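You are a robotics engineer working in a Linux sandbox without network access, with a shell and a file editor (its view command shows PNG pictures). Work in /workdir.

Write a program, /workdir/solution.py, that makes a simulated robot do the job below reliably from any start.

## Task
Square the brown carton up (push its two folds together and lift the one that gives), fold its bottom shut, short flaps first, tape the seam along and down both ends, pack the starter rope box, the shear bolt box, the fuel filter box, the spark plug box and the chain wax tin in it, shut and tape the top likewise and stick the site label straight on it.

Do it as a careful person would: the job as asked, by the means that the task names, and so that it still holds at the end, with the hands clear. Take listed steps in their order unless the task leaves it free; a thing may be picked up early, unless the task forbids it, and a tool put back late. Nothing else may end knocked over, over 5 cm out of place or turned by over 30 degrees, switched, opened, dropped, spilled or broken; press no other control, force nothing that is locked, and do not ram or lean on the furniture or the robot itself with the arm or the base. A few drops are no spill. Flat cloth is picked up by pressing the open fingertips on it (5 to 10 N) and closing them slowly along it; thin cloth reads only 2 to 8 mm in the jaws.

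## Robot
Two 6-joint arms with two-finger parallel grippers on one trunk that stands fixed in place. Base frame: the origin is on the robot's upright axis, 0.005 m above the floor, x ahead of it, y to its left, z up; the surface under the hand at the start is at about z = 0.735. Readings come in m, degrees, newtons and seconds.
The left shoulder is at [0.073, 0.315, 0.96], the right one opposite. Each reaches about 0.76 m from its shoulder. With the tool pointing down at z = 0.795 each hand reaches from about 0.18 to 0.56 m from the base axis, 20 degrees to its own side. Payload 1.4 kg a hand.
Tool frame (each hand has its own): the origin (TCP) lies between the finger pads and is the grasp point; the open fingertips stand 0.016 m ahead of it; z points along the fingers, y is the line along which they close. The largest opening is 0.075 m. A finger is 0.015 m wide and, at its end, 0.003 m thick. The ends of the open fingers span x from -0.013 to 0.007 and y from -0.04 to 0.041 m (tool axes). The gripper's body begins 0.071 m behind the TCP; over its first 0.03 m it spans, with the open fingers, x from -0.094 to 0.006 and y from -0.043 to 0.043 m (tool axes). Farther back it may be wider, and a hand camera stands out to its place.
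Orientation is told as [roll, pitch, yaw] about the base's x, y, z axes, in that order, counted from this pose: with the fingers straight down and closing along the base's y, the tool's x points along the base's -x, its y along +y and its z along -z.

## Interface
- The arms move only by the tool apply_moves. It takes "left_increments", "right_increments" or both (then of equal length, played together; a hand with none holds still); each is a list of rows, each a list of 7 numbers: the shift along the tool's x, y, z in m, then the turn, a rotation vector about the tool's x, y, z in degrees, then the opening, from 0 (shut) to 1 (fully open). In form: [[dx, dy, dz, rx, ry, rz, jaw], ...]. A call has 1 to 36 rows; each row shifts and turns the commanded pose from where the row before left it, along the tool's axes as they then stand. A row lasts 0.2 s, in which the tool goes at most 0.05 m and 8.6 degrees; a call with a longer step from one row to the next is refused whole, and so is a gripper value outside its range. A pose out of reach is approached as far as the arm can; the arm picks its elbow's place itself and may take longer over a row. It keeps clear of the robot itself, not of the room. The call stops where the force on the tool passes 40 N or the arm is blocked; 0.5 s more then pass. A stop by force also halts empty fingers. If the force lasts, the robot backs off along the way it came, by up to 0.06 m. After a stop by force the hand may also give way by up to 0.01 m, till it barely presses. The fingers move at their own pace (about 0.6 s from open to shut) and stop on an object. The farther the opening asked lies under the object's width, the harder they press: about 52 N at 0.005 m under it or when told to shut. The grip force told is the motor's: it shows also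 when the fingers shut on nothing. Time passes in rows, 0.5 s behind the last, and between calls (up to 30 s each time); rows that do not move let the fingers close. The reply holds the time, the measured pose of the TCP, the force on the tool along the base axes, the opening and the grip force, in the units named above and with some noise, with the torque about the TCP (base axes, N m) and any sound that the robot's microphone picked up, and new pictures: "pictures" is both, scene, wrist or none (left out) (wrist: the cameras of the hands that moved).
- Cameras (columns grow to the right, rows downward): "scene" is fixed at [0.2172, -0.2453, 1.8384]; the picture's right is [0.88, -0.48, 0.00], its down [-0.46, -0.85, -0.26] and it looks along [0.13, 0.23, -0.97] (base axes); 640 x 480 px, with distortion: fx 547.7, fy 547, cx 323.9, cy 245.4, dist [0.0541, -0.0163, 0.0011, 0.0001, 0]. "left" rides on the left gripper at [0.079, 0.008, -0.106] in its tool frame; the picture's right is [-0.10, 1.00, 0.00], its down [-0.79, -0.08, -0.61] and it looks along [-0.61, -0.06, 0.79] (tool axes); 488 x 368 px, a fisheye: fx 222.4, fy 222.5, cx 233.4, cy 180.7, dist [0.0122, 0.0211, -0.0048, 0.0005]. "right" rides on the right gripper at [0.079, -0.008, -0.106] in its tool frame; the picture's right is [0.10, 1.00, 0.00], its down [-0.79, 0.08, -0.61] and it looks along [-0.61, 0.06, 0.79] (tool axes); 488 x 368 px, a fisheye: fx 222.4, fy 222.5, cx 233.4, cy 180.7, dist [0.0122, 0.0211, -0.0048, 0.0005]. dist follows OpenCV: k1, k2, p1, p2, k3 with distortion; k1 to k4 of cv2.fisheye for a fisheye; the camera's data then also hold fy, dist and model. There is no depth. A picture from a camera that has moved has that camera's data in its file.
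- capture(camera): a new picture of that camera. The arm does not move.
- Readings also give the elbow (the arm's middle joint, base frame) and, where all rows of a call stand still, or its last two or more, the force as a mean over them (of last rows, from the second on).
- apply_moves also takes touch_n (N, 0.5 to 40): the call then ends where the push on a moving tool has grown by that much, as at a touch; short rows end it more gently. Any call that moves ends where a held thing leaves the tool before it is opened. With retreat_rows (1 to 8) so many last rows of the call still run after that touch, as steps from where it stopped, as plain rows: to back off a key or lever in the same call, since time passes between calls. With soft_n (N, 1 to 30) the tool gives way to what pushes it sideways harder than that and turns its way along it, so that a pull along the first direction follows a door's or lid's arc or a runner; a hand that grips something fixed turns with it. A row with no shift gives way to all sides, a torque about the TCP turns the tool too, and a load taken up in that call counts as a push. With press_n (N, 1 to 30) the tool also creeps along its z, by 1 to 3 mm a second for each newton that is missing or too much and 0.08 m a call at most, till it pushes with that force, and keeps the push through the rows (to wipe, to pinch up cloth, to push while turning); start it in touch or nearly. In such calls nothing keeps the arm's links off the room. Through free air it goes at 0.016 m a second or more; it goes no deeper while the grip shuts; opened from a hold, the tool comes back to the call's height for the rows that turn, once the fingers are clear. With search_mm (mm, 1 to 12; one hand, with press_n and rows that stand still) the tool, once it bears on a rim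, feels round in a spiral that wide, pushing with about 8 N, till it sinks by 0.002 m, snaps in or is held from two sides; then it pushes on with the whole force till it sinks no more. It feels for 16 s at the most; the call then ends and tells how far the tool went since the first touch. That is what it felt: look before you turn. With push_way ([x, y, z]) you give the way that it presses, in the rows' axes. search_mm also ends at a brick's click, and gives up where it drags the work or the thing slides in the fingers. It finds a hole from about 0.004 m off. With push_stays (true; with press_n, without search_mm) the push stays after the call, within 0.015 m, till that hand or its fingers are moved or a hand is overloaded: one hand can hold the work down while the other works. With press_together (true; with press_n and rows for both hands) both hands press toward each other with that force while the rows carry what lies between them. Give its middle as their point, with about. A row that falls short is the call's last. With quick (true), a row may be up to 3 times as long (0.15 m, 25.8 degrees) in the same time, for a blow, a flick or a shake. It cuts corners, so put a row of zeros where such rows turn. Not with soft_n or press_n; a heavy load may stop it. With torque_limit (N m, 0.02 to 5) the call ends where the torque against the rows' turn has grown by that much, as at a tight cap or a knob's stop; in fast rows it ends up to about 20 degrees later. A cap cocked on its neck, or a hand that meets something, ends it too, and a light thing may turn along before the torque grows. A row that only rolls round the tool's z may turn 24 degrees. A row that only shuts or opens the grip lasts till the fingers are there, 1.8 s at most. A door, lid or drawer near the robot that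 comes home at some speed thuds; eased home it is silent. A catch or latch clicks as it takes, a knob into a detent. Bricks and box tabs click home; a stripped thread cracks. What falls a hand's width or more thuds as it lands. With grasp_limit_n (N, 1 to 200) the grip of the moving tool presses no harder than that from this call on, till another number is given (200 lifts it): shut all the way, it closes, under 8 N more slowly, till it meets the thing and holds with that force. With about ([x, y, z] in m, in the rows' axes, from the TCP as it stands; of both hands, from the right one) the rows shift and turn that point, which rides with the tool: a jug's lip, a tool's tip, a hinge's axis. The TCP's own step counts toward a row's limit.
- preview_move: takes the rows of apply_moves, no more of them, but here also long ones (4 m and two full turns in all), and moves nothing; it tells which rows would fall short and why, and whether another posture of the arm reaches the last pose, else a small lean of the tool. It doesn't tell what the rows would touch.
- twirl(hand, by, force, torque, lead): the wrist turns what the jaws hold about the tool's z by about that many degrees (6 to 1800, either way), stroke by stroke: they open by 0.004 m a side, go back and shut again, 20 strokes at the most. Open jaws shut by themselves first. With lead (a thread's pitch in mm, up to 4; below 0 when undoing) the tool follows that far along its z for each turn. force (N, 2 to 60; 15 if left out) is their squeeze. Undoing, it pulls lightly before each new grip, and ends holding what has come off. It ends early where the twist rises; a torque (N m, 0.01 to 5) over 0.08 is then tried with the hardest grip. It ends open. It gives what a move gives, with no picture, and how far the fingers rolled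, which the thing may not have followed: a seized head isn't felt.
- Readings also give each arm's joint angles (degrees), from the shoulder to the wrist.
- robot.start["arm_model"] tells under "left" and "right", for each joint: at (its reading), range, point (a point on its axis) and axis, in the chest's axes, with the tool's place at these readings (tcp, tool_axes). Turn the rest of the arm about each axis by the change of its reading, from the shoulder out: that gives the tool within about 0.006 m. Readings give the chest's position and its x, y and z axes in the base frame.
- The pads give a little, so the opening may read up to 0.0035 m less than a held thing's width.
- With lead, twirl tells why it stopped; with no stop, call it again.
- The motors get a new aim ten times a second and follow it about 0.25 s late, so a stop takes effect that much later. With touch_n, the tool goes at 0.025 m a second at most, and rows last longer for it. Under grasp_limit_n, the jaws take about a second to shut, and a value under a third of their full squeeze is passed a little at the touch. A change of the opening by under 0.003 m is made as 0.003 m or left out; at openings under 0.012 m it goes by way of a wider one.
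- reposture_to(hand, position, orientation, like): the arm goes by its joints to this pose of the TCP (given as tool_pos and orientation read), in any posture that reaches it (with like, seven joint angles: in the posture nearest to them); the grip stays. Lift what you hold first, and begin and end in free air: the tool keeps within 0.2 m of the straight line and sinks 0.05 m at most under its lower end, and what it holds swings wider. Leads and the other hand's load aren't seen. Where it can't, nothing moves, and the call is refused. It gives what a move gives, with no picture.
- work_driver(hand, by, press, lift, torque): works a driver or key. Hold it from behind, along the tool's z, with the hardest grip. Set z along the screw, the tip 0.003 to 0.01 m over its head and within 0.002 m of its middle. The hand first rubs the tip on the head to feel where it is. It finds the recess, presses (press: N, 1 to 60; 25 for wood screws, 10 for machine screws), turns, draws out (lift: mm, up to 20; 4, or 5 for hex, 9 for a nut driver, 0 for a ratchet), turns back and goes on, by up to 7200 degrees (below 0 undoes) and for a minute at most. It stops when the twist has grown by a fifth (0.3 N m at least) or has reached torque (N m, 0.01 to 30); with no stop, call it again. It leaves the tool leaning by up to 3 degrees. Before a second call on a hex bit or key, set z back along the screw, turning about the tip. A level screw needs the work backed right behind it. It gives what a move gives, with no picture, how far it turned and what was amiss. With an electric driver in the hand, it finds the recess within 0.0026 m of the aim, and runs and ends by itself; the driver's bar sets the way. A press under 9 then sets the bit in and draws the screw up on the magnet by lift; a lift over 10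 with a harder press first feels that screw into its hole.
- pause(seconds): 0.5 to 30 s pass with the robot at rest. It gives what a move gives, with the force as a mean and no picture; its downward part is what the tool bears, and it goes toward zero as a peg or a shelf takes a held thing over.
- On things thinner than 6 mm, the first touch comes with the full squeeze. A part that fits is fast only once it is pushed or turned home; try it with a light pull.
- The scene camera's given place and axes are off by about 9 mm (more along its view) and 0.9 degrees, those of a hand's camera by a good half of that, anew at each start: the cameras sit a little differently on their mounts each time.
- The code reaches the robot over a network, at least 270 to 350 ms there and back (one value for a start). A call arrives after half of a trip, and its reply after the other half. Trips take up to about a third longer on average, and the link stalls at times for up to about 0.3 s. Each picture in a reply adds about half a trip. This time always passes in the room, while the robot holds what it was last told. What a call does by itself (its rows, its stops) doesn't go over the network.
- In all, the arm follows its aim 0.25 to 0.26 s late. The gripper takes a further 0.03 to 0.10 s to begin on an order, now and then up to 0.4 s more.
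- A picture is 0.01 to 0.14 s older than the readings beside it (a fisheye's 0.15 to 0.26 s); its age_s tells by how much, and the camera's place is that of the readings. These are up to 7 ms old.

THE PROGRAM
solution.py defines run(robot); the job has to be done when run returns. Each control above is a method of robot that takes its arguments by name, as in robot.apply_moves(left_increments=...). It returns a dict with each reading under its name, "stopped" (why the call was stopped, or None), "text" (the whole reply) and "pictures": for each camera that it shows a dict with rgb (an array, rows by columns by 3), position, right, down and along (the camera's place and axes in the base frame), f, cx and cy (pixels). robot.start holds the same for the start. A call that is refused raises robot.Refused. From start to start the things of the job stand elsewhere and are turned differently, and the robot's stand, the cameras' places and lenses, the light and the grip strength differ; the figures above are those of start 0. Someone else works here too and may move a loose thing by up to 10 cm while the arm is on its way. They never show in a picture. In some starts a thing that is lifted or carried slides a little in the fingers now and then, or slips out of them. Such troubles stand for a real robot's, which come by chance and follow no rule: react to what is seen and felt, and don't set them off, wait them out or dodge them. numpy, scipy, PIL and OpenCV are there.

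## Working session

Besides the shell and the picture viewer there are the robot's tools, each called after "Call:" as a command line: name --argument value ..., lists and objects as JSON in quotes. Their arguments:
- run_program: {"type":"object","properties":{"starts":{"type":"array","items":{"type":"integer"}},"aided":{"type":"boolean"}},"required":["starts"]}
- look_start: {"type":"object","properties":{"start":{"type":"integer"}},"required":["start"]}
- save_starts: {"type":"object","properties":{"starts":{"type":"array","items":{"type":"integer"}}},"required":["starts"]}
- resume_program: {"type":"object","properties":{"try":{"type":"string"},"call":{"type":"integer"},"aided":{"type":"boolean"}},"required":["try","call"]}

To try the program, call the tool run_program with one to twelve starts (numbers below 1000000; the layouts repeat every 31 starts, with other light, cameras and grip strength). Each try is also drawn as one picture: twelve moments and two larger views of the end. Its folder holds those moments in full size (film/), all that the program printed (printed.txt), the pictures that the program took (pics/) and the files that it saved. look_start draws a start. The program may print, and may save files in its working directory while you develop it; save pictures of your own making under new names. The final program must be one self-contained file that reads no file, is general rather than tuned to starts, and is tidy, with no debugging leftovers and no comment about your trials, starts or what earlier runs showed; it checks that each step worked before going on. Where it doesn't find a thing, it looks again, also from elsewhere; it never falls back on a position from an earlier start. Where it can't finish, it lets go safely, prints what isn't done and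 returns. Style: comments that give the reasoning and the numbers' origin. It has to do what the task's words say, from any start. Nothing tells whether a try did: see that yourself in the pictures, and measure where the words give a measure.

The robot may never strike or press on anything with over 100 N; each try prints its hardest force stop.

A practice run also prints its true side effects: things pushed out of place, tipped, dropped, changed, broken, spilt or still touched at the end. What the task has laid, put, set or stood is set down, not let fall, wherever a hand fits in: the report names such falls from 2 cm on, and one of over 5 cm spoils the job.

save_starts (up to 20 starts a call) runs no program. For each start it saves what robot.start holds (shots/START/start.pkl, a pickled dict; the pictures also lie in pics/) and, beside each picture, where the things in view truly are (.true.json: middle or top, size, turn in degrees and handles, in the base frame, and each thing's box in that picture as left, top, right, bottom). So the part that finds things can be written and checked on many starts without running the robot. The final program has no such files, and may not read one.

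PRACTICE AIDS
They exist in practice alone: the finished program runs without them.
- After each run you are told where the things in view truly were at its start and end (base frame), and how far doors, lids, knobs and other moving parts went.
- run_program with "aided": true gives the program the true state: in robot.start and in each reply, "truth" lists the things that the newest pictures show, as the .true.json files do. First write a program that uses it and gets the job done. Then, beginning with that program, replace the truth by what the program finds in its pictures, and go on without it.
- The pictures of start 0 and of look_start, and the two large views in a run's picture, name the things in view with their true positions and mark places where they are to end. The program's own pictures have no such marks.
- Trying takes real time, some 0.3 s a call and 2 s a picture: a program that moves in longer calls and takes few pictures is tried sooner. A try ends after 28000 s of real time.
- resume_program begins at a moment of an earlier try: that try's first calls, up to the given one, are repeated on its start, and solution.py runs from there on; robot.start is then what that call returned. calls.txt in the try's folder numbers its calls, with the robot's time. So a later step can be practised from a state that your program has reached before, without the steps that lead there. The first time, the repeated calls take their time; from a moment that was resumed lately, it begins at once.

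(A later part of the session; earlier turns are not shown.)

```bash
cd /workdir && cat src/a_* src/b_* src/d_*
```

```text
"""Square up a carton, fold and tape its bottom, pack it, fold and tape its top, label it.

Lengths are in metres, angles in degrees, forces in newtons; a pose is a 4 x 4 matrix. Places are
told in the table frame: the base frame, raised so that the table's top is at z = 0.
"""
import copy
import itertools
from collections import namedtuple

import cv2
import numpy as np
from scipy.linalg import block_diag
from scipy.sparse import coo_matrix
from scipy.sparse.csgraph import connected_components, dijkstra
from scipy.spatial.transform import Rotation


class Failed(Exception):
    """A step did not do what it should."""


# ---------------------------------------------------------------- geometry

X, Y, Z = np.eye(3)
inv = np.linalg.inv


def cos(degrees):
    return np.cos(np.radians(degrees))


def sin(degrees):
    return np.sin(np.radians(degrees))


def norm(v):
    return np.linalg.norm(v, axis=-1)


def unit(v):
    return v / np.maximum(norm(v), 1e-12)[..., None]


def wrap(degrees, period=360):
    return (degrees + period / 2) % period - period / 2


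def shift(x=0.0, y=0.0, z=0.0):
    pose = np.eye(4)
    pose[:3, 3] = x, y, z
    return pose


def turn(axis, degrees):
    """A turn about X, Y or Z; an array of angles gives an array of poses."""
    i, j = (np.argmax(axis) + [1, 2]) % 3
    pose = np.zeros(np.shape(degrees) + (4, 4)) + np.eye(4)
    pose[..., i, i] = pose[..., j, j] = cos(degrees)
    pose[..., j, i] = sin(degrees)
    pose[..., i, j] = -pose[..., j, i]
    return pose


def nudge(change):
    """The pose for a shift and a rotation vector, six numbers in all."""
    pose = shift(*change[:3])
    pose[:3, :3] = Rotation.from_rotvec(change[3:6], degrees=True).as_matrix()
    return pose


def change_of(a, b):
    """The six numbers for which a @ nudge(...) is b."""
    step = inv(a) @ b
    return np.r_[step[:3, 3], Rotation.from_matrix(step[:3, :3]).as_rotvec(degrees=True)]


def between(a, b, share):
    return a @ nudge(change_of(a, b) * share)


def placed(x, y, z, yaw):
    return shift(x, y, z) @ turn(Z, yaw)


def yaw_of(pose):
    return np.degrees(np.arctan2(pose[..., 1, 0], pose[..., 0, 0]))


def upright(pose):
    """The pose on the table under one that is nearly level."""
    return placed(*pose[:2, 3], 0, yaw_of(pose))


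def apply(pose, points):
    return np.asarray(points, float) @ pose[:3, :3].T + pose[:3, 3]


# ---------------------------------------------------------------- the arms' kinematics

# Sizes and ranges are those of robot.start["arm_model"]. Its third joint never moves and is left
# out; the forearm is cranked against the elbow's reading.
SIDES = {"left": 1, "right": -1}
UPPER_ARM, FOREARM, WRIST_LINK, CRANK = 0.264, 0.2522, 0.0738, 13.76
WRIST_TO_TCP = np.array([0.044, 0.0, 0.1664])
JOINT_LOW = np.array([-148, -88, 2, -88, 2, -118])
JOINT_HIGH = np.array([173, 118, 175, 88, 178, 118])
TIP = 0.016  # the fingertips stand this far ahead of the TCP
OPENING = 0.075


class Chain:
    """The six moving joints of the arm on one side."""

    def __init__(self, side, table_height=0.0):
        self.side = side
        self.axes = np.array([-side * Z, Y, Y, Y, -side * X, -side * Z])
        self.shoulder = shift(0.06, 0.3 * side, 0.96 - table_height)

    def links(self, q):
        """The frames of the joints and of the tool, for joint angles of shape (..., 6)."""
        q = np.moveaxis(np.asarray(q, float), -1, 0)
        steps = [self.shoulder @ turn(Z, -self.side * q[0]),
                 shift(0.02) @ turn(Y, q[1]),
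                 shift(z=UPPER_ARM) @ turn(Y, q[2] - CRANK),
                 shift(z=FOREARM) @ turn(Y, q[3] + CRANK),
                 shift(z=WRIST_LINK) @ turn(X, -self.side * (q[4] - 90)),
                 turn(Z, -self.side * q[5]),
                 shift(*WRIST_TO_TCP)]
        return np.stack(list(itertools.accumulate(steps, np.matmul)), -3)

    def joints_for(self, tool):
        """Joint angles for tool poses, and their margin: degrees to a stop or mm to full stretch."""
        tool = inv(self.shoulder) @ tool
        wrist = tool[..., :3, 3] - tool[..., :3, :3] @ WRIST_TO_TCP
        swing = np.degrees(np.arctan2(wrist[..., 1], wrist[..., 0]))
        local = turn(Z, -swing) @ tool
        slope = np.degrees(np.arctan2(local[..., 0, 2], local[..., 2, 2])) % 360
        bend = np.degrees(np.arcsin(np.clip(-local[..., 1, 2], -1, 1)))
        roll = np.degrees(np.arctan2(local[..., 1, 0], local[..., 1, 1]))
        out = norm(wrist[..., :2]) - 0.02 - WRIST_LINK * sin(slope)
        up = wrist[..., 2] - WRIST_LINK * cos(slope)
        span = np.hypot(out, up)
        elbow = (span ** 2 - UPPER_ARM ** 2 - FOREARM ** 2) / (2 * UPPER_ARM * FOREARM)
        elbow = np.degrees(np.arccos(np.clip(elbow, -1, 1)))
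        lift = np.degrees(np.arctan2(out, up)
                          - np.arctan2(FOREARM * sin(elbow), UPPER_ARM + FOREARM * cos(elbow)))
        q = np.stack([-self.side * swing, lift, elbow + CRANK, slope - lift - elbow - CRANK,
                      90 - self.side * bend, -self.side * roll], -1)
        margin = np.minimum(q - JOINT_LOW, JOINT_HIGH - q).min(-1)
        return q, np.minimum(margin, (UPPER_ARM + FOREARM - span) * 1000)

    def torques(self, frames, point, force):
        """The joint torques that a force at a point gives."""
        axes = (frames[..., :6, :3, :3] @ self.axes[..., None])[..., 0]
        return (axes * np.cross(point - frames[..., :6, :3, 3], force)).sum(-1)

    def own_weight(self, frames):
        """Joint torques from the links' weights (estimated from their sizes), at their middles."""
        ends = frames[:, :3, 3]
        middles = np.vstack([(ends[1:5] + ends[2:6]) / 2, apply(frames[5], [0.015, 0, 0.075])])
        weights = np.array([12.7, 9.8, 4.4, 3.9, 6.9])
        return np.tril(self.torques(frames, middles[:, None], -weights[:, None, None] * Z), 1).sum(0)


def hand(point, yaw=0.0, pitch=0.0, lean=0.0):
    """The tool pose with the fingertips at a point. From straight down, the fingers are swung to
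    the left by lean, forward by pitch, and the whole is turned about the upright by yaw."""
    return placed(*point, yaw) @ turn(Y, -pitch) @ turn(X, lean) @ turn(Y, 180) @ shift(z=-TIP)


# ---------------------------------------------------------------- moving the arms

# The joints give like springs (degrees per N m, from 80 and 10 N m per radian), and friction makes
# them trail their command by TRAIL. Unseen by the motors, the links bend by a further 7 % of that
# give and the gears have a little play. All this is fed forward, so that a hand gets to where it
# is sent and pushes there with the force that is asked.
GIVE = np.degrees(1 / np.array([80, 80, 80, 10, 10, 10]))
TRAIL = np.array([0.2, 0.68, 0.6, 0.46, 0.41, 0.37])
BEND, PLAY = 0.07 * GIVE, 0.12
SWEEP = np.array([1.7, 1.7, 1.4, 1, 1, 1])  # how far a degree of each joint moves the hand
NO_FORCE = np.zeros(3)
FINGERTIP = TIP * Z

# Where a hand is to go: the tool's pose, the jaws' gap (None keeps it), the force that it is to
# exert there and the point of the tool frame that exerts it.
Aim = namedtuple("Aim", "pose gap force at", defaults=(None, NO_FORCE, FINGERTIP))
# What a hand carries: its weight, and its centre of mass, pose and shape in the tool frame.
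Load = namedtuple("Load", "thing weight centre seat blocks balls",
                  defaults=(None, 0.0, FINGERTIP, None, (), np.zeros((0, 4))))


class Arm(Chain):
    """One arm: what it was last told, what it reads, and how its readings are off."""

    def __init__(self, name, reply):
        super().__init__(SIDES[name], 0.74)  # good to a centimetre; the survey measures it
        self.name = name
        self.zero_error = np.zeros(6)
        self.heading = np.zeros(6)  # the way each joint last went, from -1 to 1
        self.load = Load()
        self.read(reply)
        self.command = self.read_pose
        self.mount = inv(self.read_pose) @ camera_pose(reply["pictures"][name])
        self.aim = Aim(self.links(self.read_joints)[-1], OPENING)
        self.grey = None  # the table's colour in this hand's camera
        self.motor_aim = self.read_joints

    def read(self, reply):
        self.read_pose = shift(*reply[self.name + "_tool_pos"])
        turned = Rotation.from_euler("xyz", reply[self.name + "_orientation"], degrees=True)
        self.read_pose[:3, :3] = turned.as_matrix() * [-1, 1, -1]
        self.read_joints = np.delete(reply[self.name + "_joint angles"], 2)
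        self.gap = reply[self.name + "_finger_gap"]
        self.felt = np.array(reply[self.name + "_force"])

    def strain(self, q, aim):
        """The joint torques from load and push, and the joints' unread bending with them."""
        frames = self.links(q)
        outer = (self.torques(frames, apply(frames[-1], aim.at), -aim.force)
                 + self.torques(frames, apply(frames[-1], self.load.centre),
                           -self.load.weight * Z))
        total = outer + self.own_weight(frames)
        # The play is taken up the way the torque goes; an unloaded link lags behind its motor.
        return outer, BEND * total + PLAY * np.tanh(total * GIVE * 9 - self.heading * 2)

    @property
    def joints(self):
        q = self.read_joints + self.zero_error
        return q + self.strain(q, self.aim)[1]

    @property
    def pose(self):
        return self.links(self.joints)[-1]

    @property
    def tip(self):
        return apply(self.pose, FINGERTIP)

    @property
    def miss(self):
        """How far the point that it works with is from its aim."""
        return apply(self.pose, self.aim.at) - apply(self.aim.pose, self.aim.at)

    def command_for(self, aim):
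        q, margin = self.joints_for(aim.pose)
        if margin < -4:  # more than any zero error could make up for
            raise Failed(f"the {self.name} hand cannot reach that far")
        outer, bent = self.strain(q, aim)
        q = q - self.zero_error - GIVE * outer
        self.heading = np.clip(self.heading + (q - self.motor_aim) / 0.12, -1, 1)
        self.motor_aim = q
        # The elbow is kept a little bent: stretched, it could go over to the other side.
        q = np.clip(q - bent + TRAIL * self.heading, JOINT_LOW + [1, 1, 18, 1, 1, 1], JOINT_HIGH - 1)
        return Chain(self.side).links(q)[-1]


def blend(a, b, share):
    """An aim part of the way from a to b; b's point of action goes along a straight line."""
    at = shift(*b.at)
    return Aim(between(a.pose @ at, b.pose @ at, share) @ inv(at), b.gap,
               a.force + (b.force - a.force) * share, b.at)


def rows_needed(a, b, step, swing):
    change = change_of(a, b)
    return int(max(norm(change[:3]) / step, norm(change[3:]) / swing) + 0.999)


def eased(routes):
    """Joint angles, row by row, along lines from each arm's aim through its route."""
    routes = {arm: np.array([arm.joints_for(arm.aim.pose)[0], *route]) for arm, route in routes.items()}
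    along = {arm: np.r_[0, np.cumsum(norm(np.diff(route, axis=0) * SWEEP))]
             for arm, route in routes.items()}
    count = int(max(way[-1] for way in along.values()) / 9) + 4
    shares = np.cumsum(np.minimum(np.minimum(np.arange(count) + 1, count - np.arange(count)), 4))
    return {arm: np.transpose([np.interp(shares / shares[-1] * along[arm][-1], along[arm], column)
                               for column in route.T]) for arm, route in routes.items()}


class Rig:
    """The robot with both its arms."""

    def __init__(self, robot):
        self.robot = robot
        self.left, self.right = self.arms = [Arm(name, robot.start) for name in SIDES]

    def call(self, control, **arguments):
        try:
            reply = getattr(self.robot, control)(**arguments)
        except self.robot.Refused as refusal:
            raise Failed(f"{control} was refused: {refusal}") from refusal
        for arm in self.arms:
            arm.read(reply)
        return reply

    def move(self, paths, speed=0.12, rest=0, **options):
        """Take arms through their lists of aims, in step with each other, and then stand still
        for some rows. Returns the last reply, with all that was heard on the way."""
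        rows = {arm: [] for arm in paths}
        before = {arm: (arm.aim, arm.command) for arm in paths}
        try:
            for k in range(max(map(len, paths.values())) + rest):
                self.add_rows(rows, {arm: path[min(k, len(path) - 1)]
                                     for arm, path in paths.items()}, speed)
        except Failed:
            for arm in paths:
                arm.aim, arm.command = before[arm]
            raise
        heard, count = "", max(map(len, rows.values()))
        for first in range(0, count, 36):
            part = {arm.name + "_increments": rows[arm][first:first + 36] for arm in paths}
            reply = self.call("apply_moves", **part, **options)
            heard += str(reply.get("heard") or "")
            if reply["stopped"] or any("out of reach" in key for key in reply):
                self.lose_track(paths)
                raise Failed(f"a move ended early ({reply['stopped'] or 'out of reach'})")
        return dict(reply, heard=heard)

    @staticmethod
    def add_rows(rows, goals, speed):
        """Rows of 0.2 s to the goals; a turn counts as a shift 0.2 m from its axis, and a force
        builds up by 2 N a row at most."""
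        starts = {arm: arm.aim for arm in goals}
        count = max(max(rows_needed(arm.aim.pose, goal.pose, 0.2 * speed, np.degrees(speed)),
                        int(norm(goal.force - arm.aim.force) / 2), 1)
                    for arm, goal in goals.items())
        for k in range(count):
            commands = {}
            for arm, goal in goals.items():
                goal = goal._replace(gap=arm.aim.gap if goal.gap is None else goal.gap)
                arm.aim = blend(starts[arm], goal, (k + 1) / count)
                commands[arm] = arm.command_for(arm.aim)
            parts = max(1, *(rows_needed(arm.command, commands[arm], 0.049, 8.5) for arm in goals))
            for arm, command in commands.items():
                poses = [between(arm.command, command, n / parts) for n in range(parts + 1)]
                rows[arm] += [[*change_of(a, b).tolist(), float(arm.aim.gap / OPENING)]
                              for a, b in zip(poses, poses[1:])]
                arm.command = command

    def lose_track(self, arms):
        """After a broken-off call the command is unknown; going to the pose as read sets it."""
        for arm in arms:
            pose = arm.command = arm.read_pose
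            angles = Rotation.from_matrix(pose[:3, :3] * [-1, 1, -1]).as_euler("xyz", degrees=True)
            try:
                self.call("reposture_to", hand=arm.name, position=pose[:3, 3].tolist(),
                          orientation=angles.tolist())
            except Failed:
                pass  # a stop by force has itself put the command there
            arm.aim = Aim(arm.pose, arm.aim.gap)

    def swing(self, ways, gap=None):
        """Take arms through joint angles, one set of them a row."""
        return self.move({arm: [Aim(pose, gap) for pose in arm.links(way)[:, -1]]
                          for arm, way in ways.items()}, speed=0.5)

    def look(self, arms=None):
        """New views from the hands' cameras. A picture is up to 0.26 s old and the arm trails by
        as much again, so the arms first stand still."""
        arms = arms or self.arms
        reply = self.move({arm: [arm.aim] for arm in arms}, pictures="wrist")
        return [View(reply["pictures"][arm.name], arm, self.arms) for arm in arms]


# ---------------------------------------------------------------- shapes (measured in pictures)

def prism(outline, low, high):
    """The four-cornered faces of an upright prism over a convex outline."""
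    count = len(outline)
    rings = [np.c_[outline, np.full(count, z)] for z in (low, high)]
    faces = [[rings[0][i - 1], rings[0][i], rings[1][i], rings[1][i - 1]] for i in range(count)]
    faces += [ring[[i, i + 1, -i - 2, -i - 1]] for ring in rings for i in range(count // 2 - 1)]
    return np.array(faces)


def rectangle(x0, x1, y0, y1):
    return np.array([[x0, y0], [x1, y0], [x1, y1], [x0, y1]])


def circle(x, y, radius, count=12):
    angles = np.arange(count) * 360 / count
    return np.c_[x + radius * cos(angles), y + radius * sin(angles)]


def sheet(x0, x1, y0, y1, z=0.0):
    return np.c_[rectangle(x0, x1, y0, y1), np.full(4, z)][None]


def block(x0, x1, y0, y1, z0, z1, pose=np.eye(4)):
    """An obstacle: the pose of its middle and its half sizes."""
    low, high = np.array([x0, y0, z0]), np.array([x1, y1, z1])
    return pose @ shift(*(low + high) / 2), (high - low) / 2


def balls_along(a, b, radius, spacing=None):
    count = int(norm(np.subtract(b, a)) / (spacing or radius)) + 2
    return np.c_[np.linspace(a, b, count), np.full(count, radius)]


def balls_round(faces, spacing=0.02):
    """Small balls along the faces' edges."""
    balls = [balls_along(face[i - 1], face[i], 0.001, spacing) for face in faces for i in range(4)]
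    return np.unique(np.vstack(balls).round(4), axis=0)


CUBE = prism(rectangle(-1, 1, -1, 1), -1, 1)


def balls_on(blocks):
    return balls_round(np.vstack([apply(pose, CUBE[:4] * half) for pose, half in blocks]), 0.03)


def moved(pose, balls):
    """Balls (x, y, z, radius) carried by one pose or by each of an array of poses."""
    centres = balls[:, :3] @ pose[..., :3, :3].mT + pose[..., None, :3, 3]
    return np.concatenate([centres, np.broadcast_to(balls[:, 3:], centres[..., :1].shape)], -1)


def distance_to(blocks, balls):
    """The least gap between any of the blocks and each set of balls."""
    least = np.ones(balls.shape[:-2])
    for pose, half in blocks:
        out = np.abs((balls[..., :3] - pose[:3, 3]) @ pose[:3, :3]) - half
        gaps = norm(np.maximum(out, 0)) + np.minimum(out.max(-1), 0) - balls[..., 3]
        least = np.minimum(least, gaps.min(-1))
    return least


# A finger is a wedge: its sections' height over the tip, extent along -x, and thickness.
FINGER = np.vstack([sheet(-width, 0.006, 0, thick, TIP - height) for height, width, thick in [
    (0, 0.009, 0.003), (0.01, 0.016, 0.004), (0.02, 0.025, 0.006), (0.03, 0.035, 0.009),
    (0.042, 0.047, 0.015), (0.055, 0.062, 0.022), (0.07, 0.088, 0.032)]])
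PALM = prism(circle(-0.044, 0, 0.052), TIP - 0.1, TIP - 0.07)
FINGER_BALLS = balls_round(FINGER, 0.025)
PALM_BALLS = np.vstack([
    balls_round(PALM[:12], 0.03),
    balls_along([-0.044, 0, -0.08], -WRIST_TO_TCP, 0.033),  # motors
    balls_along([-0.01, 0, -0.125], [0.07, 0, -0.125], 0.012),  # the camera's stalk
    [[0.086, 0, -0.115, 0.026]]])  # the camera
# The robot's beam, mast and shoulders, with the distance that it keeps from them.
CHEST = [block(-0.15, 0.17, -0.43, 0.43, 0.03, 0.115), block(-0.12, 0.1, -0.07, 0.07, -0.7, 1),
         block(0, 0.13, 0.24, 0.36, 0, 0.28), block(0, 0.13, -0.36, -0.24, 0, 0.28)]


def body_balls(frames):
    """Balls that outline palm, wrist and forearm."""
    return np.concatenate([
        moved(frames[..., 6, :, :], PALM_BALLS),
        moved(frames[..., 3, :, :], balls_along([0, 0, 0], WRIST_LINK * Z, 0.042)),
        moved(frames[..., 2, :, :], balls_along([-0.04, 0, 0], FOREARM * Z, 0.042))], -2)


def arm_balls(frames, gap, load=Load()):
    """The same with the fingers and what they hold."""
    finger = FINGER_BALLS + [0, gap / 2, 0, 0]
    front = np.vstack([finger, finger * [1, -1, 1, 1], load.balls])
    return np.concatenate([moved(frames[..., 6, :, :], front), body_balls(frames)], -2)


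def arm_blocks(frames, gap, load):
    """An arm as an obstacle for the other one."""
    half = gap / 2
    in_tool = [block(-0.035, 0.006, -half - 0.009, half + 0.009, -0.014, TIP),
               block(-0.065, 0.006, -half - 0.025, half + 0.025, -0.054, -0.014),
               block(-0.096, 0.008, -0.052, 0.052, -0.084, -0.05),
               block(-0.077, -0.011, -0.033, 0.033, -0.2, -0.084),
               block(-0.01, 0.11, -0.025, 0.025, -0.14, -0.09), *load.blocks]
    return ([(frames[6] @ pose, size) for pose, size in in_tool]
            + [block(-0.04, 0.04, -0.04, 0.04, -0.03, length + 0.03, frames[k])
               for k, length in ((2, FOREARM), (3, WRIST_LINK))])


# The carton: the walls' lengths between their hinges (on the inner faces) and their height, the
# flaps' depth, and the card. Short flaps are hinged one card lower, so that they lie underneath.
LONG, SHORT, HEIGHT, FLAP, CARD = 0.22, 0.15, 0.101, 0.075, 0.004
AJAR = 4.5  # flat, its walls meet at 2 degrees; pictures tell that angle to about 2 degrees


def carton_walls(corner=90.0):
    """Each wall's frame (x along it, y inward, z along the tube) and length, about the middle.
    In order: at -y, +x, +y and -x. corner is the angle at the fold between the last and first."""
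    half = LONG / 2 * X, SHORT / 2 * np.array([cos(corner), sin(corner), 0])
    return [(placed(*-half[1], 0), LONG), (placed(*half[0], corner), SHORT),
            (placed(*half[1], 180), LONG), (placed(*-half[0], 180 + corner), SHORT)]


def carton_panels(corner, flaps):
    """Frame, length and depth (along z) of the walls, the four flaps at +z and those at -z."""
    panels = []
    for k, (wall, length) in enumerate(carton_walls(corner)):
        rim = HEIGHT / 2 - CARD * (k % 2)
        panels += [(wall @ shift(z=-rim), length + CARD, 2 * rim)]
        panels += [(wall @ turn(Y, 180 * end) @ shift(z=rim) @ turn(X, -flaps[k + 4 * end]),
                    length - 0.006, FLAP) for end in (0, 1)]
    return panels


def carton_faces(corner, flaps):
    return np.array([apply(pose, [[-length / 2, y, 0], [length / 2, y, 0],
                                  [length / 2, y, depth], [-length / 2, y, depth]])
                     for pose, length, depth in carton_panels(corner, flaps) for y in (0, -CARD)])


def resting(pose, tilt, faces):
    """The frame of a tilted shape that rests on the table at a pose."""
    return pose @ shift(z=-apply(tilt, faces)[..., 2].min()) @ tilt


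# The things to pack: colour and size. The tin is round.
GOODS = {"starter rope box": ("blue", (0.08, 0.054, 0.024)),
         "shear bolt box": ("red", (0.07, 0.048, 0.03)),
         "fuel filter box": ("green", (0.078, 0.04, 0.038)),
         "spark plug box": ("yellow", (0.088, 0.026, 0.026)),
         "chain wax tin": ("orange", (0.054, 0.054, 0.035))}

# The tape gun as it lies on its side plate: x from the handle to the roller, z up from its middle.
GUN_HALF = 0.029
HANDLE_Y = -0.0176
ROLLER, ROLLER_RADIUS = np.array([0.142, -0.051, 0]), 0.012
GUN_HANDLE = prism(rectangle(-0.15, -0.022, HANDLE_Y - 0.011, HANDLE_Y + 0.011), -0.014, 0.013)
GUN_ROLL = prism(circle(0.039, 0.0075, 0.054), -0.025, 0.024)
GUN_BOXES = [(-0.1535, -0.02, HANDLE_Y - 0.011, HANDLE_Y + 0.011, -GUN_HALF, GUN_HALF),
             (-0.016, 0.094, -0.048, 0.0625, -GUN_HALF, GUN_HALF),
             (0.094, 0.154, -0.063, -0.01, -GUN_HALF, GUN_HALF)]

# The label about its middle, x along it and away from the robot, and the feeder under it.
LABEL_HALF = np.array([0.057, 0.038])
LABEL_SHEET = sheet(-LABEL_HALF[0], LABEL_HALF[0], -LABEL_HALF[1], LABEL_HALF[1])
FEEDER_HEIGHT = 0.0755
FEEDER_BOXES = [(-0.033, 0.085, -0.06, 0.06, -FEEDER_HEIGHT, 0), (-0.057, 0, -0.045, 0.045, -0.015, 0)]

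# The table's top about its middle; the leaflet, which leans back, about the middle of its foot.
TABLE_HALF = np.array([0.35, 0.65])
TABLE_TOP = sheet(-TABLE_HALF[0], TABLE_HALF[0], -TABLE_HALF[1], TABLE_HALF[1], -0.003)
LEAFLET_SHEET = apply(turn(Y, -62), sheet(0, 0.3, -0.21, 0.21))
LEAFLET_BOXES = [(0.035 * k, 0.2, -0.21, 0.21, 0, 0.067 * (k + 1)) for k in range(4)]
```

```bash
cd /workdir && cat src/f_* src/g_*
```

```text
# ---------------------------------------------------------------- the things on the table

class Thing:
    """A rigid thing that lies on the table: how it looks, the room it takes, and where it is."""

    def __init__(self, name, colour, faces, boxes, yaws, height=0.0, weight=0.0, centre=(0, 0, 0)):
        self.name, self.colour, self.faces, self.boxes = name, colour, faces, boxes
        self.yaws = yaws  # the ways it may lie
        self.height = height  # of its frame over the table
        self.weight, self.centre = weight, centre
        self.pose = None  # while it is not found yet, in a hand or packed
        self.home = None  # where it was first taken from
        self.arm = None  # the one on its side of the table
        self.neighbours = []

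    def blocks(self):
        return [] if self.pose is None else [block(*box, self.pose) for box in self.boxes]

    def screens(self):
        """The blocks of the other things that are high enough to hide a part of this one."""
        blocks = [each for other in self.neighbours for each in Thing.blocks(other)]
        return [(pose, half) for pose, half in blocks if pose[2, 3] + half[2] > 0.02]

    def facing(self, tool):
        return self.pose

    def as_load(self, tool, pose=None):
        """What a tool will carry that grasps the thing where it lies, or holds it at a pose."""
        seat = inv(tool) @ (self.facing(tool) if pose is None else pose)
        blocks = [block(*box, seat) for box in self.boxes]
        return Load(self, self.weight, apply(seat, self.centre), seat, blocks, balls_on(blocks))

    def fit_at(self, views, x, y, yaw):
        def model(v):
            return {self.colour: apply(placed(v[0], v[1], self.height, v[2]), self.faces)}
        return fit(views, model, [x, y, yaw], [0.02, 0.02, 12 if len(self.yaws) > 1 else 1e-3],
                   screens=self.screens())

    def take(self, values):
        self.pose = placed(*values[:2], self.height, values[2])

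    def accept(self, found):
        """Take a fit's values if it is good; less will do if it only confirms what was believed."""
        stayed = self.pose is not None and norm(found.values[:2] - self.pose[:2, 3]) < 0.012
        good = found.match > (0.4 if stayed else 0.55) and found.shown > 100
        if good:
            self.take(found.values)
        return good

    def refit(self, views):
        """Correct the pose by views in which the thing should be about where it was."""
        return self.accept(self.fit_at(views, *self.pose[:2, 3], yaw_of(self.pose)))

    def fits_on(self, views, free):
        level = self.height + self.faces[..., 2].mean()
        plan = np.where(free, from_above(views, self.colour, level), -1)
        return [self.fit_at(views, x, y, yaw)
                for score, x, y, yaw in likely_places(plan, self.faces, self.yaws)[:6] if score > 0.15]

    def best_fit(self, views, free):
        """Look for the thing where it was and on all the free cells of the ground plan."""
        fits = self.fits_on(views, free)
        if self.pose is not None:
            fits.append(self.fit_at(views, *self.pose[:2, 3], yaw_of(self.pose)))
        return max(fits, key=lambda found: found.match, default=Fit(np.zeros(3), 0, 0, None))


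class Gun(Thing):
    width, grip = 0.022, 200  # of its handle; as hard as the jaws can

    def __init__(self):
        super().__init__("tape gun", "gun", np.vstack([GUN_HANDLE, GUN_ROLL]), GUN_BOXES,
                         range(-110, 71, 10), GUN_HALF, 4.3, (0.015, -0.005, 0))

    @staticmethod
    def grasp(pitch=34):
        """Across the handle, just behind the roll. More pitch would put the camera on the handle."""
        return hand([-0.04 - 0.0012 * max(25 - pitch, 0), HANDLE_Y, -0.015], 0, pitch)

    def grasps(self):
        for pitch in (34, 28, 20, 10, 0):
            yield (34 - pitch) / 3000, [Aim(shift(z=height) @ self.pose @ self.grasp(pitch), 0.05)
                                        for height in (0.08, 0)]


class Good(Thing):
    """One of the things to pack; its frame is in the middle of its foot."""

    grip = 12  # newtons; a light box is spoilt by a hard grip

    def __init__(self, name, colour, size):
        self.size = length, width, height = size
        self.width, self.round = width, length == width
        box = (-length / 2, length / 2, -width / 2, width / 2, 0, height)
        outline = circle(0, 0, length / 2) if self.round else rectangle(*box[:4])
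        super().__init__(name, colour, prism(outline, 0, height), [box],
                         [0] if self.round else range(0, 180, 30), 0.0, 0.7, height / 2 * Z)

    def facing(self, tool):
        """Of its poses that look alike, the one whose y is nearest to the tool's."""
        off = wrap(yaw_of(tool @ turn(Z, 90)) - 90 - yaw_of(self.pose))
        return self.pose @ turn(Z, off if self.round else 180 * (abs(off) > 90))

    def grasp(self, pitch=-3, lean=0):
        """Across its width, half way down. Held off its middle, it would swivel between the pads."""
        return hand([0.012 * sin(pitch), 0, self.size[2] / 2 + 0.002], 0, pitch, lean)

    def grasps(self):
        outward = np.degrees(np.arctan2(*(self.pose - self.arm.shoulder)[1::-1, 3]))
        yaws = outward + np.arange(-75, 76, 25) if self.round else yaw_of(self.pose) + np.array([0, 180])
        for yaw, pitch, lean in itertools.product(yaws, (-5, -2, 1, 5, 12, 24, 36, 48, -12),
                                                  (0, -8, 8, -16, 16)):
            pose = placed(*self.pose[:3, 3], yaw) @ self.grasp(pitch, lean)
            yield (abs(pitch) / 6000 + abs(lean) / 2000 + abs(wrap(yaw - outward)) / 1e5,
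                   [Aim(shift(z=height) @ pose, min(self.width + 0.022, OPENING)) for height in (0.06, 0.03, 0)])


class Carton(Thing):
    """The carton, with its frame on the table under its middle. It changes shape: corner is the
    angle between its walls, flaps how far each is folded in, and tilt how it rests."""

    name, colour, yaws, height, pose = "carton", "card", range(-135, -40, 5), 0.0, None

    def __init__(self):
        self.corner, self.flaps, self.tilt = 2.0, np.zeros(8), turn(X, 90)
        self.taped = False  # whether the flaps at +z are

    def at(self, pose):
        """A likeness of the carton at another pose."""
        other = copy.copy(self)
        other.pose, other.flaps = pose, self.flaps.copy()
        return other

    def become(self, other):
        vars(self).update(vars(other))

    def tipped(self, goal):
        """Its likeness after a quarter turn away from the robot. When it then stands, its ends are
        renamed so that +z is up."""
        other = self.at(goal)
        other.tilt = (turn(Y, 90) @ inv(ahead(self.pose)) @ self.pose @ self.tilt).round()
        if other.tilt[2, 2] < 0:
            other.tilt, other.flaps = other.tilt @ turn(Y, 180), np.roll(self.flaps, 4)
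            other.corner, other.taped = 180 - self.corner, False
        if other.tilt[2, 2] > 0:
            other.pose, other.tilt = goal @ other.tilt, np.eye(4)
        other.yaws = yaw_of(other.pose) + np.arange(-40, 41, 8)
        return other

    @property
    def stands(self):
        return self.tilt[2, 2] > 0.5

    def holds(self, pose):
        return (np.abs(inv(self.pose) @ pose)[:2, 3] < [LONG / 2, SHORT / 2]).all()

    def shape(self, corner, flaps):
        faces = apply(self.tilt, carton_faces(corner, flaps))
        return faces - faces[..., 2].min() * Z

    @property
    def faces(self):
        return self.shape(self.corner, self.flaps)

    @property
    def boxes(self):
        return [np.c_[self.faces.min((0, 1)), self.faces.max((0, 1))].ravel()]

    @property
    def body(self):
        """The frame in its middle."""
        return resting(self.pose, self.tilt, carton_faces(self.corner, self.flaps))

    @property
    def top(self):
        """The frame between the hinges of the standing carton's upper long flaps."""
        return self.body @ shift(z=HEIGHT / 2)

    def blocks(self):
        if self.pose is None:
            return []
        return [block(-length / 2, length / 2, -CARD, 0, 0, depth, self.body @ pose)
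                for pose, length, depth in carton_panels(self.corner, self.flaps)]

    def fit_at(self, views, x, y, yaw):
        def model(v):
            return {"card": apply(placed(v[0], v[1], 0, v[2]),
                                  self.shape(v[3], np.r_[v[4:], self.flaps[4:]]))}
        return fit(views, model, [x, y, yaw, self.corner, *self.flaps[:4]],
                   [0.03, 0.03, 10, 10, *np.where(self.taped, 0.01, 2 + self.flaps[:4] / 10)], FROM_AFAR,
                   self.screens())

    def take(self, values):
        super().take(values)
        self.corner, self.flaps[:4] = values[3] if values[3] > AJAR else 2.0, values[4:]
        self.yaws = values[2] + np.arange(-80, 81, 8)

    def fits_on(self, views, free):
        """Until it is tipped up, it may have opened by any angle."""
        believed, fits = self.corner, []
        opening = self.pose is not None and np.allclose(self.tilt, turn(X, 90))
        for self.corner in (2, 25, 55, 85) if opening else [believed]:
            fits += super().fits_on(views, free)
            fits += [self.fit_at(views, *self.pose[:2, 3], yaw_of(self.pose))] if opening else []
        self.corner = believed
        return fits


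# ---------------------------------------------------------------- looking and finding ways

AMPLE = 0.015  # more clearance than this is no better: a hand gets within about 5 mm of its aim
Choice = namedtuple("Choice", "score room option")


def clearance(arm, path, blocks):
    frames = arm.links(arm.joints_for(np.array([aim.pose for aim in path]))[0])
    return distance_to(blocks, arm_balls(frames, arm.gap, arm.load)).min()


def room(arm, path, blocks, load=None):
    """The least clearance along a path of aims; a degree from a joint's stop counts as 1.5 mm.
    Only the fingers and what they hold may touch the table."""
    q, margin = arm.joints_for(np.array([aim.pose for aim in path]))
    if margin.min() < 0:
        return -1.0
    frames = arm.links(q)
    gap = max(arm.gap if aim.gap is None else aim.gap for aim in path)
    spare = min(0.0015 * margin.min(), (body_balls(frames) @ [0, 0, 1, -1]).min() + 0.005,
                distance_to(blocks, arm_balls(frames, gap, load or arm.load)).min())
    # For a push the hand is sent farther than it gets, and the robot refuses that near its chest.
    sent = [at + GIVE * arm.torques(links, apply(aim.pose, aim.at), aim.force)
            for at, links, aim in zip(q, frames, path) if spare > 0 and norm(aim.force) > 6]
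    return min(spare, distance_to(CHEST, body_balls(arm.links(sent))).min()) if sent else spare


def rate(options, room_for):
    """Of (cost, option) pairs, the one with the most room beyond its cost."""
    chosen = Choice(-1.0, -1.0, None)
    for cost, option in sorted(options, key=lambda pair: pair[0]):
        if AMPLE - cost <= chosen.score:
            break
        spare = min(room_for(option), AMPLE)
        if spare > 0 and spare - cost > chosen.score:
            chosen = Choice(spare - cost, spare, option)
    return chosen


def needed(option, what):
    if option is None:
        raise Failed(f"there is no room to {what}")
    return option


def choose(options, room_for, what):
    return needed(rate(options, room_for).option, what)


def best_path(arm, options, blocks, load=None):
    return rate(options, lambda path: room(arm, path, blocks, load)).option


def best_room(arm, options, blocks, load=None):
    return rate(options, lambda path: room(arm, path, blocks, load)).room


def choose_path(arm, options, blocks, what):
    return needed(best_path(arm, options, blocks), what)


def swept_by(arm, path, load=None):
    return [each for aim in path for each in
            arm_blocks(arm.links(arm.joints_for(aim.pose)[0]), aim.gap or 0, load or arm.load)]


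def carried(change, path):
    """A path that has gone along with a thing's change of pose."""
    return [aim._replace(pose=change @ aim.pose, force=change[:3, :3] @ aim.force) for aim in path]


class Bench(Rig):
    """The robot at its table, with all that lies on it."""

    def __init__(self, robot):
        super().__init__(robot)
        self.table = None
        self.leaflet = Thing("leaflet", "white", LEAFLET_SHEET, LEAFLET_BOXES, range(-30, 31, 10))
        self.carton = Carton()
        self.gun = Gun()
        self.label = Thing("label", "white", LABEL_SHEET, FEEDER_BOXES, range(-60, 61, 10),
                           FEEDER_HEIGHT)
        self.goods = [Good(name, *looks) for name, looks in GOODS.items()]
        self.things = [self.leaflet, self.carton, self.gun, self.label, *self.goods]
        self.loose = [*self.goods, self.gun]
        for thing in self.things:  # the leaflet stands behind them all
            thing.neighbours = [other for other in self.things[1:] if other is not thing]
        self.dice = np.random.default_rng(0)

    def obstacles(self, *but):
        return CHEST + [each for thing in self.things if thing not in but for each in thing.blocks()]

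    def fixtures(self):
        """What has to stay where it is."""
        return self.obstacles(self.carton, *self.loose)

    def other(self, arm):
        return self.arms[arm is self.left]

    def other_arm(self, arm, aim=None):
        """The other arm as obstacles: where it is, or at an aim."""
        return swept_by(self.other(arm), [aim or self.other(arm).aim])

    def on_table(self, points):
        """How far points are inside the table's rim."""
        inside = np.asarray(points)[..., :2] - self.table[:2, 3]
        return (TABLE_HALF - np.abs(inside @ self.table[:2, :2])).min(-1)

    def route(self, arm, goal, blocks, berth=0.03):
        """Joint angles that lead to an aim round the blocks: the shortest way through poses
        scattered above the straight one, of which only as many legs are checked as need be."""
        gap = max(arm.gap, goal.gap or 0)
        ends = np.array([arm.aim.pose, goal.pose])
        q = arm.joints_for(ends)[0]
        near = q[0] + (q[1] - q[0]) * self.dice.uniform(-0.1, 1.1, (300, 1)) + self.dice.normal(0, 12, (300, 6))
        near[:, 1:3] -= self.dice.uniform(0, 30, (300, 2))  # shoulder and elbow raise the hand
        nodes, margin = arm.joints_for(np.vstack([*(shift(z=z) @ ends for z in (0.04, 0.08, 0.14, 0.2)),
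                                                  arm.links(near)[:, -1]]))
        nodes = np.vstack([q, nodes[margin > 6]])

        def clearance(joints):
            return distance_to([*blocks, block(-2, 2, -2, 2, -1, 0)], arm_balls(arm.links(joints), gap, arm.load))

        # A swing gives things a wide berth, except near its ends where they are closer.
        spare = clearance(q)

        def clear(joints):
            least = np.minimum(spare - 0.003 + berth / 60 * norm(joints[:, None] - q), berth).min(1)
            return clearance(joints) >= least

        nodes = nodes[clear(nodes)]
        cost, checked = norm((nodes[:, None] - nodes) * SWEEP) + 10, set()
        while len(checked) < 300:
            before, chain = dijkstra(cost, indices=0, return_predecessors=True)[1], [1]
            while chain[0] > 0:
                chain.insert(0, before[chain[0]])
            if chain[0] < 0:
                break
            legs = [leg for leg in zip(chain, chain[1:]) if leg not in checked]
            if not legs:
                return nodes[chain[1:]]
            a, b = legs[0]
            checked.add((a, b))
            if not clear(np.linspace(nodes[a], nodes[b], int(cost[a, b] / 4))).all():
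                cost[a, b] = cost[b, a] = np.inf
        if berth > 0.01:
            return self.route(arm, goal, blocks, berth / 2)
        raise Failed(f"the {arm.name} arm finds no free way")

    def travel(self, goals):
        """Take arms through free air to their aims: together if they stay apart, else in turn."""
        for arm, goal in goals.items():
            if goal.gap is not None:
                arm.aim = arm.aim._replace(gap=goal.gap)
        if len(goals) == 2:
            ways = eased({arm: self.route(arm, goals[arm], self.obstacles()) for arm in goals})
            left, right = (arm.links(ways[arm]) for arm in self.arms)
            if all(distance_to(arm_blocks(a, OPENING, self.left.load),
                               arm_balls(b, OPENING, self.right.load)) > 0.03
                   for a, b in zip(left, right)):
                self.swing(ways)
                return
        for arm in sorted(goals, key=lambda arm: -room(arm, [goals[arm]], self.other_arm(arm))):
            self.swing(eased({arm: self.route(arm, goals[arm], self.obstacles() + self.other_arm(arm))}))

    def viewpoint(self, arm, point, distance, blocks, aside=0.0):
        """A pose from which a hand's camera, on its own side of a point, looks down at it."""
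        way = np.degrees(np.arctan2(*(point - arm.shoulder[:3, 3])[1::-1])) - arm.side * (15 + aside)
        options = []
        for yaw, pitch, further in itertools.product(range(-40, 41, 20), (-10, 5, 20, 35, 50),
                                                     (1, 0.8, 1.2, 1.5)):
            # The middle of what the fingers leave of the picture is 20 degrees off their line.
            pose = (hand(point, way + yaw, pitch) @ turn(Y, -20) @ shift(z=-distance * further)
                    @ turn(Y, 20) @ shift(*FINGERTIP - arm.mount[:3, 3]))
            options.append(((abs(yaw) + abs(pitch - 25)) / 4000 + abs(further - 1) / 50, Aim(pose)))
        return rate(options, lambda aim: room(arm, [aim], blocks) - 0.015).option

    def views_of(self, point, arms, distance=0.36, aside=0.0):
        goals = {}
        for arm in arms:
            # An arm that stays, or whose pose is chosen already, is in the way of this one.
            beside = self.other_arm(arm, *goals.values()) if goals or len(arms) == 1 else []
            goals[arm] = self.viewpoint(arm, point, distance, self.obstacles() + beside, aside) or arm.aim
        self.travel(goals)
        return self.look(arms)

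    def approach(self, paths, watched=False):
        """Bring hands to the start of their paths. An idle arm that is in the way or is to watch
        goes first, if it can to where it sees the carton."""
        for arm, path in paths.items():
            idle, swept = self.other(arm), swept_by(arm, path)
            if idle not in paths and (watched or clearance(idle, [idle.aim], swept) < 0.05):
                blocks = self.obstacles() + self.other_arm(idle) + [(at, half + 0.05) for at, half in swept]
                aims = (self.viewpoint(idle, point, 0.36, blocks, 15)
                        for point in np.linspace(self.carton.body[:3, 3], [0.5, 0.45 * idle.side, 0], 4))
                self.travel({idle: next(filter(None, aims), idle.aim)})
        self.travel({arm: path[0] for arm, path in paths.items()})

    def free_for(self, thing):
        """The cells of the ground plan on which to look for a thing: the gun and the leaflet have
        the colours of several others."""
        cells = np.dstack([GROUND, np.zeros(GROUND.shape) + 0.01])[:, :, None]
        alike = [each for other in (self.gun, self.leaflet) if other is not thing
                 for each in other.blocks()]
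        return (self.on_table(GROUND) > -0.03) & (distance_to(alike, cells) > 0)

    def seen_in(self, thing, views):
        """Whether the views show a thing, where it was or elsewhere; its pose is then set."""
        return (thing.pose is not None and thing.refit(views)
                or thing.accept(thing.best_fit(views, self.free_for(thing))))

    def find(self, thing, views=()):
        """Locate a thing in the views at hand; failing that, look at it, and then all round."""
        if views and self.seen_in(thing, views):
            return
        arms = [arm for arm in self.arms if not arm.load.blocks]
        if thing.pose is not None:
            middle = apply(thing.pose, thing.faces.mean((0, 1)))
            nearest = min(arms, key=lambda arm: norm(arm.shoulder[:3, 3] - middle))
            for distance, aside in ((0.38, 0), (0.45, -25)):
                views = self.views_of(middle, arms if thing is self.carton else [nearest], distance, aside)
                if self.seen_in(thing, views):
                    return
        views = []
        for arm in arms:
            for x, y in ((0.45, 0.05), (0.6, 0.3), (0.55, 0.55), (0.35, 0.45)):
                views += self.views_of(np.array([x, y * arm.side, 0]), [arm], 0.4, -15)
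        if not self.seen_in(thing, views):
            raise Failed(f"the {thing.name} is nowhere to be seen")

    def reach_for(self, thing, plan):
        """Bring hands to the start of the paths that plan() gives, and return these paths as they
        have to run for where the thing is seen from there: it may have been moved meanwhile."""
        for _ in range(4):
            paths, before = plan(), thing.pose
            self.approach(paths, thing is self.carton)
            views = self.look(self.arms if thing is self.carton else list(paths))
            if not thing.refit(views):
                self.find(thing, views)
            elif (np.abs(change_of(before, thing.pose)) < [0.012] * 3 + [6] * 3).all():
                return {arm: carried(thing.pose @ inv(before), path) for arm, path in paths.items()}
            if norm(change_of(before, thing.pose)[:3]) > 0.03:
                break
        raise Failed(f"the {thing.name} is not where the hands expect it")

    def both_reach_for(self, options, what):
        """The same for both hands at the carton, each by the best of its options(arm)."""
        return self.reach_for(self.carton, lambda: {
            arm: choose_path(arm, options(arm), self.obstacles(self.carton), what) for arm in self.arms})

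    def survey(self):
        """Look all round, calibrate arms and cameras, and find the table and all that is on it."""
        views = []
        for q in SURVEY:
            self.swing(eased({arm: [q] for arm in self.arms}), gap=0)
            views += self.look()
        points = calibrate(views, self.arms)
        for arm in self.arms:
            arm.grey = balance([view for view in views if view.arm is arm])
        _, x, y, yaw = likely_places(from_above(views, "table", 0), TABLE_TOP, range(-24, 25, 3))[0]
        top = fit(views, lambda v: {"table": apply(nudge(v), TABLE_TOP)}, [x, y, 0, 0, 0, yaw],
                  [0.05, 0.05, 0.01, 1, 1, 3], FROM_AFAR)
        if top.match < 0.4:
            raise Failed("the table's rim is not to be seen")
        self.table = placed(*top.values[:2], 0, top.values[5])
        for arm in self.arms:
            arm.shoulder = self.table @ inv(nudge(top.values)) @ arm.shoulder
            arm.aim = arm.aim._replace(pose=arm.pose)
        for view in views:
            view.place()
        # Nothing on the table but the leaflet is higher than the feeder.
        high = points[(self.on_table(points) > 0) & (np.abs(points[:, 2] - 0.18) < 0.09)]
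        self.leaflet.pose = placed(*np.median(high, axis=0)[:2], 0, yaw) @ shift(-0.09, -0.02)
        for _ in range(3):
            self.leaflet.take(self.leaflet.fit_at(views, *self.leaflet.pose[:2, 3],
                                                  yaw_of(self.leaflet.pose)).values)
        for thing in [thing for thing in self.things[1:] if not self.seen_in(thing, views)]:
            self.find(thing)
        for thing in self.loose:
            thing.arm = self.left if (inv(self.table) @ thing.pose)[1, 3] > 0 else self.right
        self.gun.arm = self.right
```

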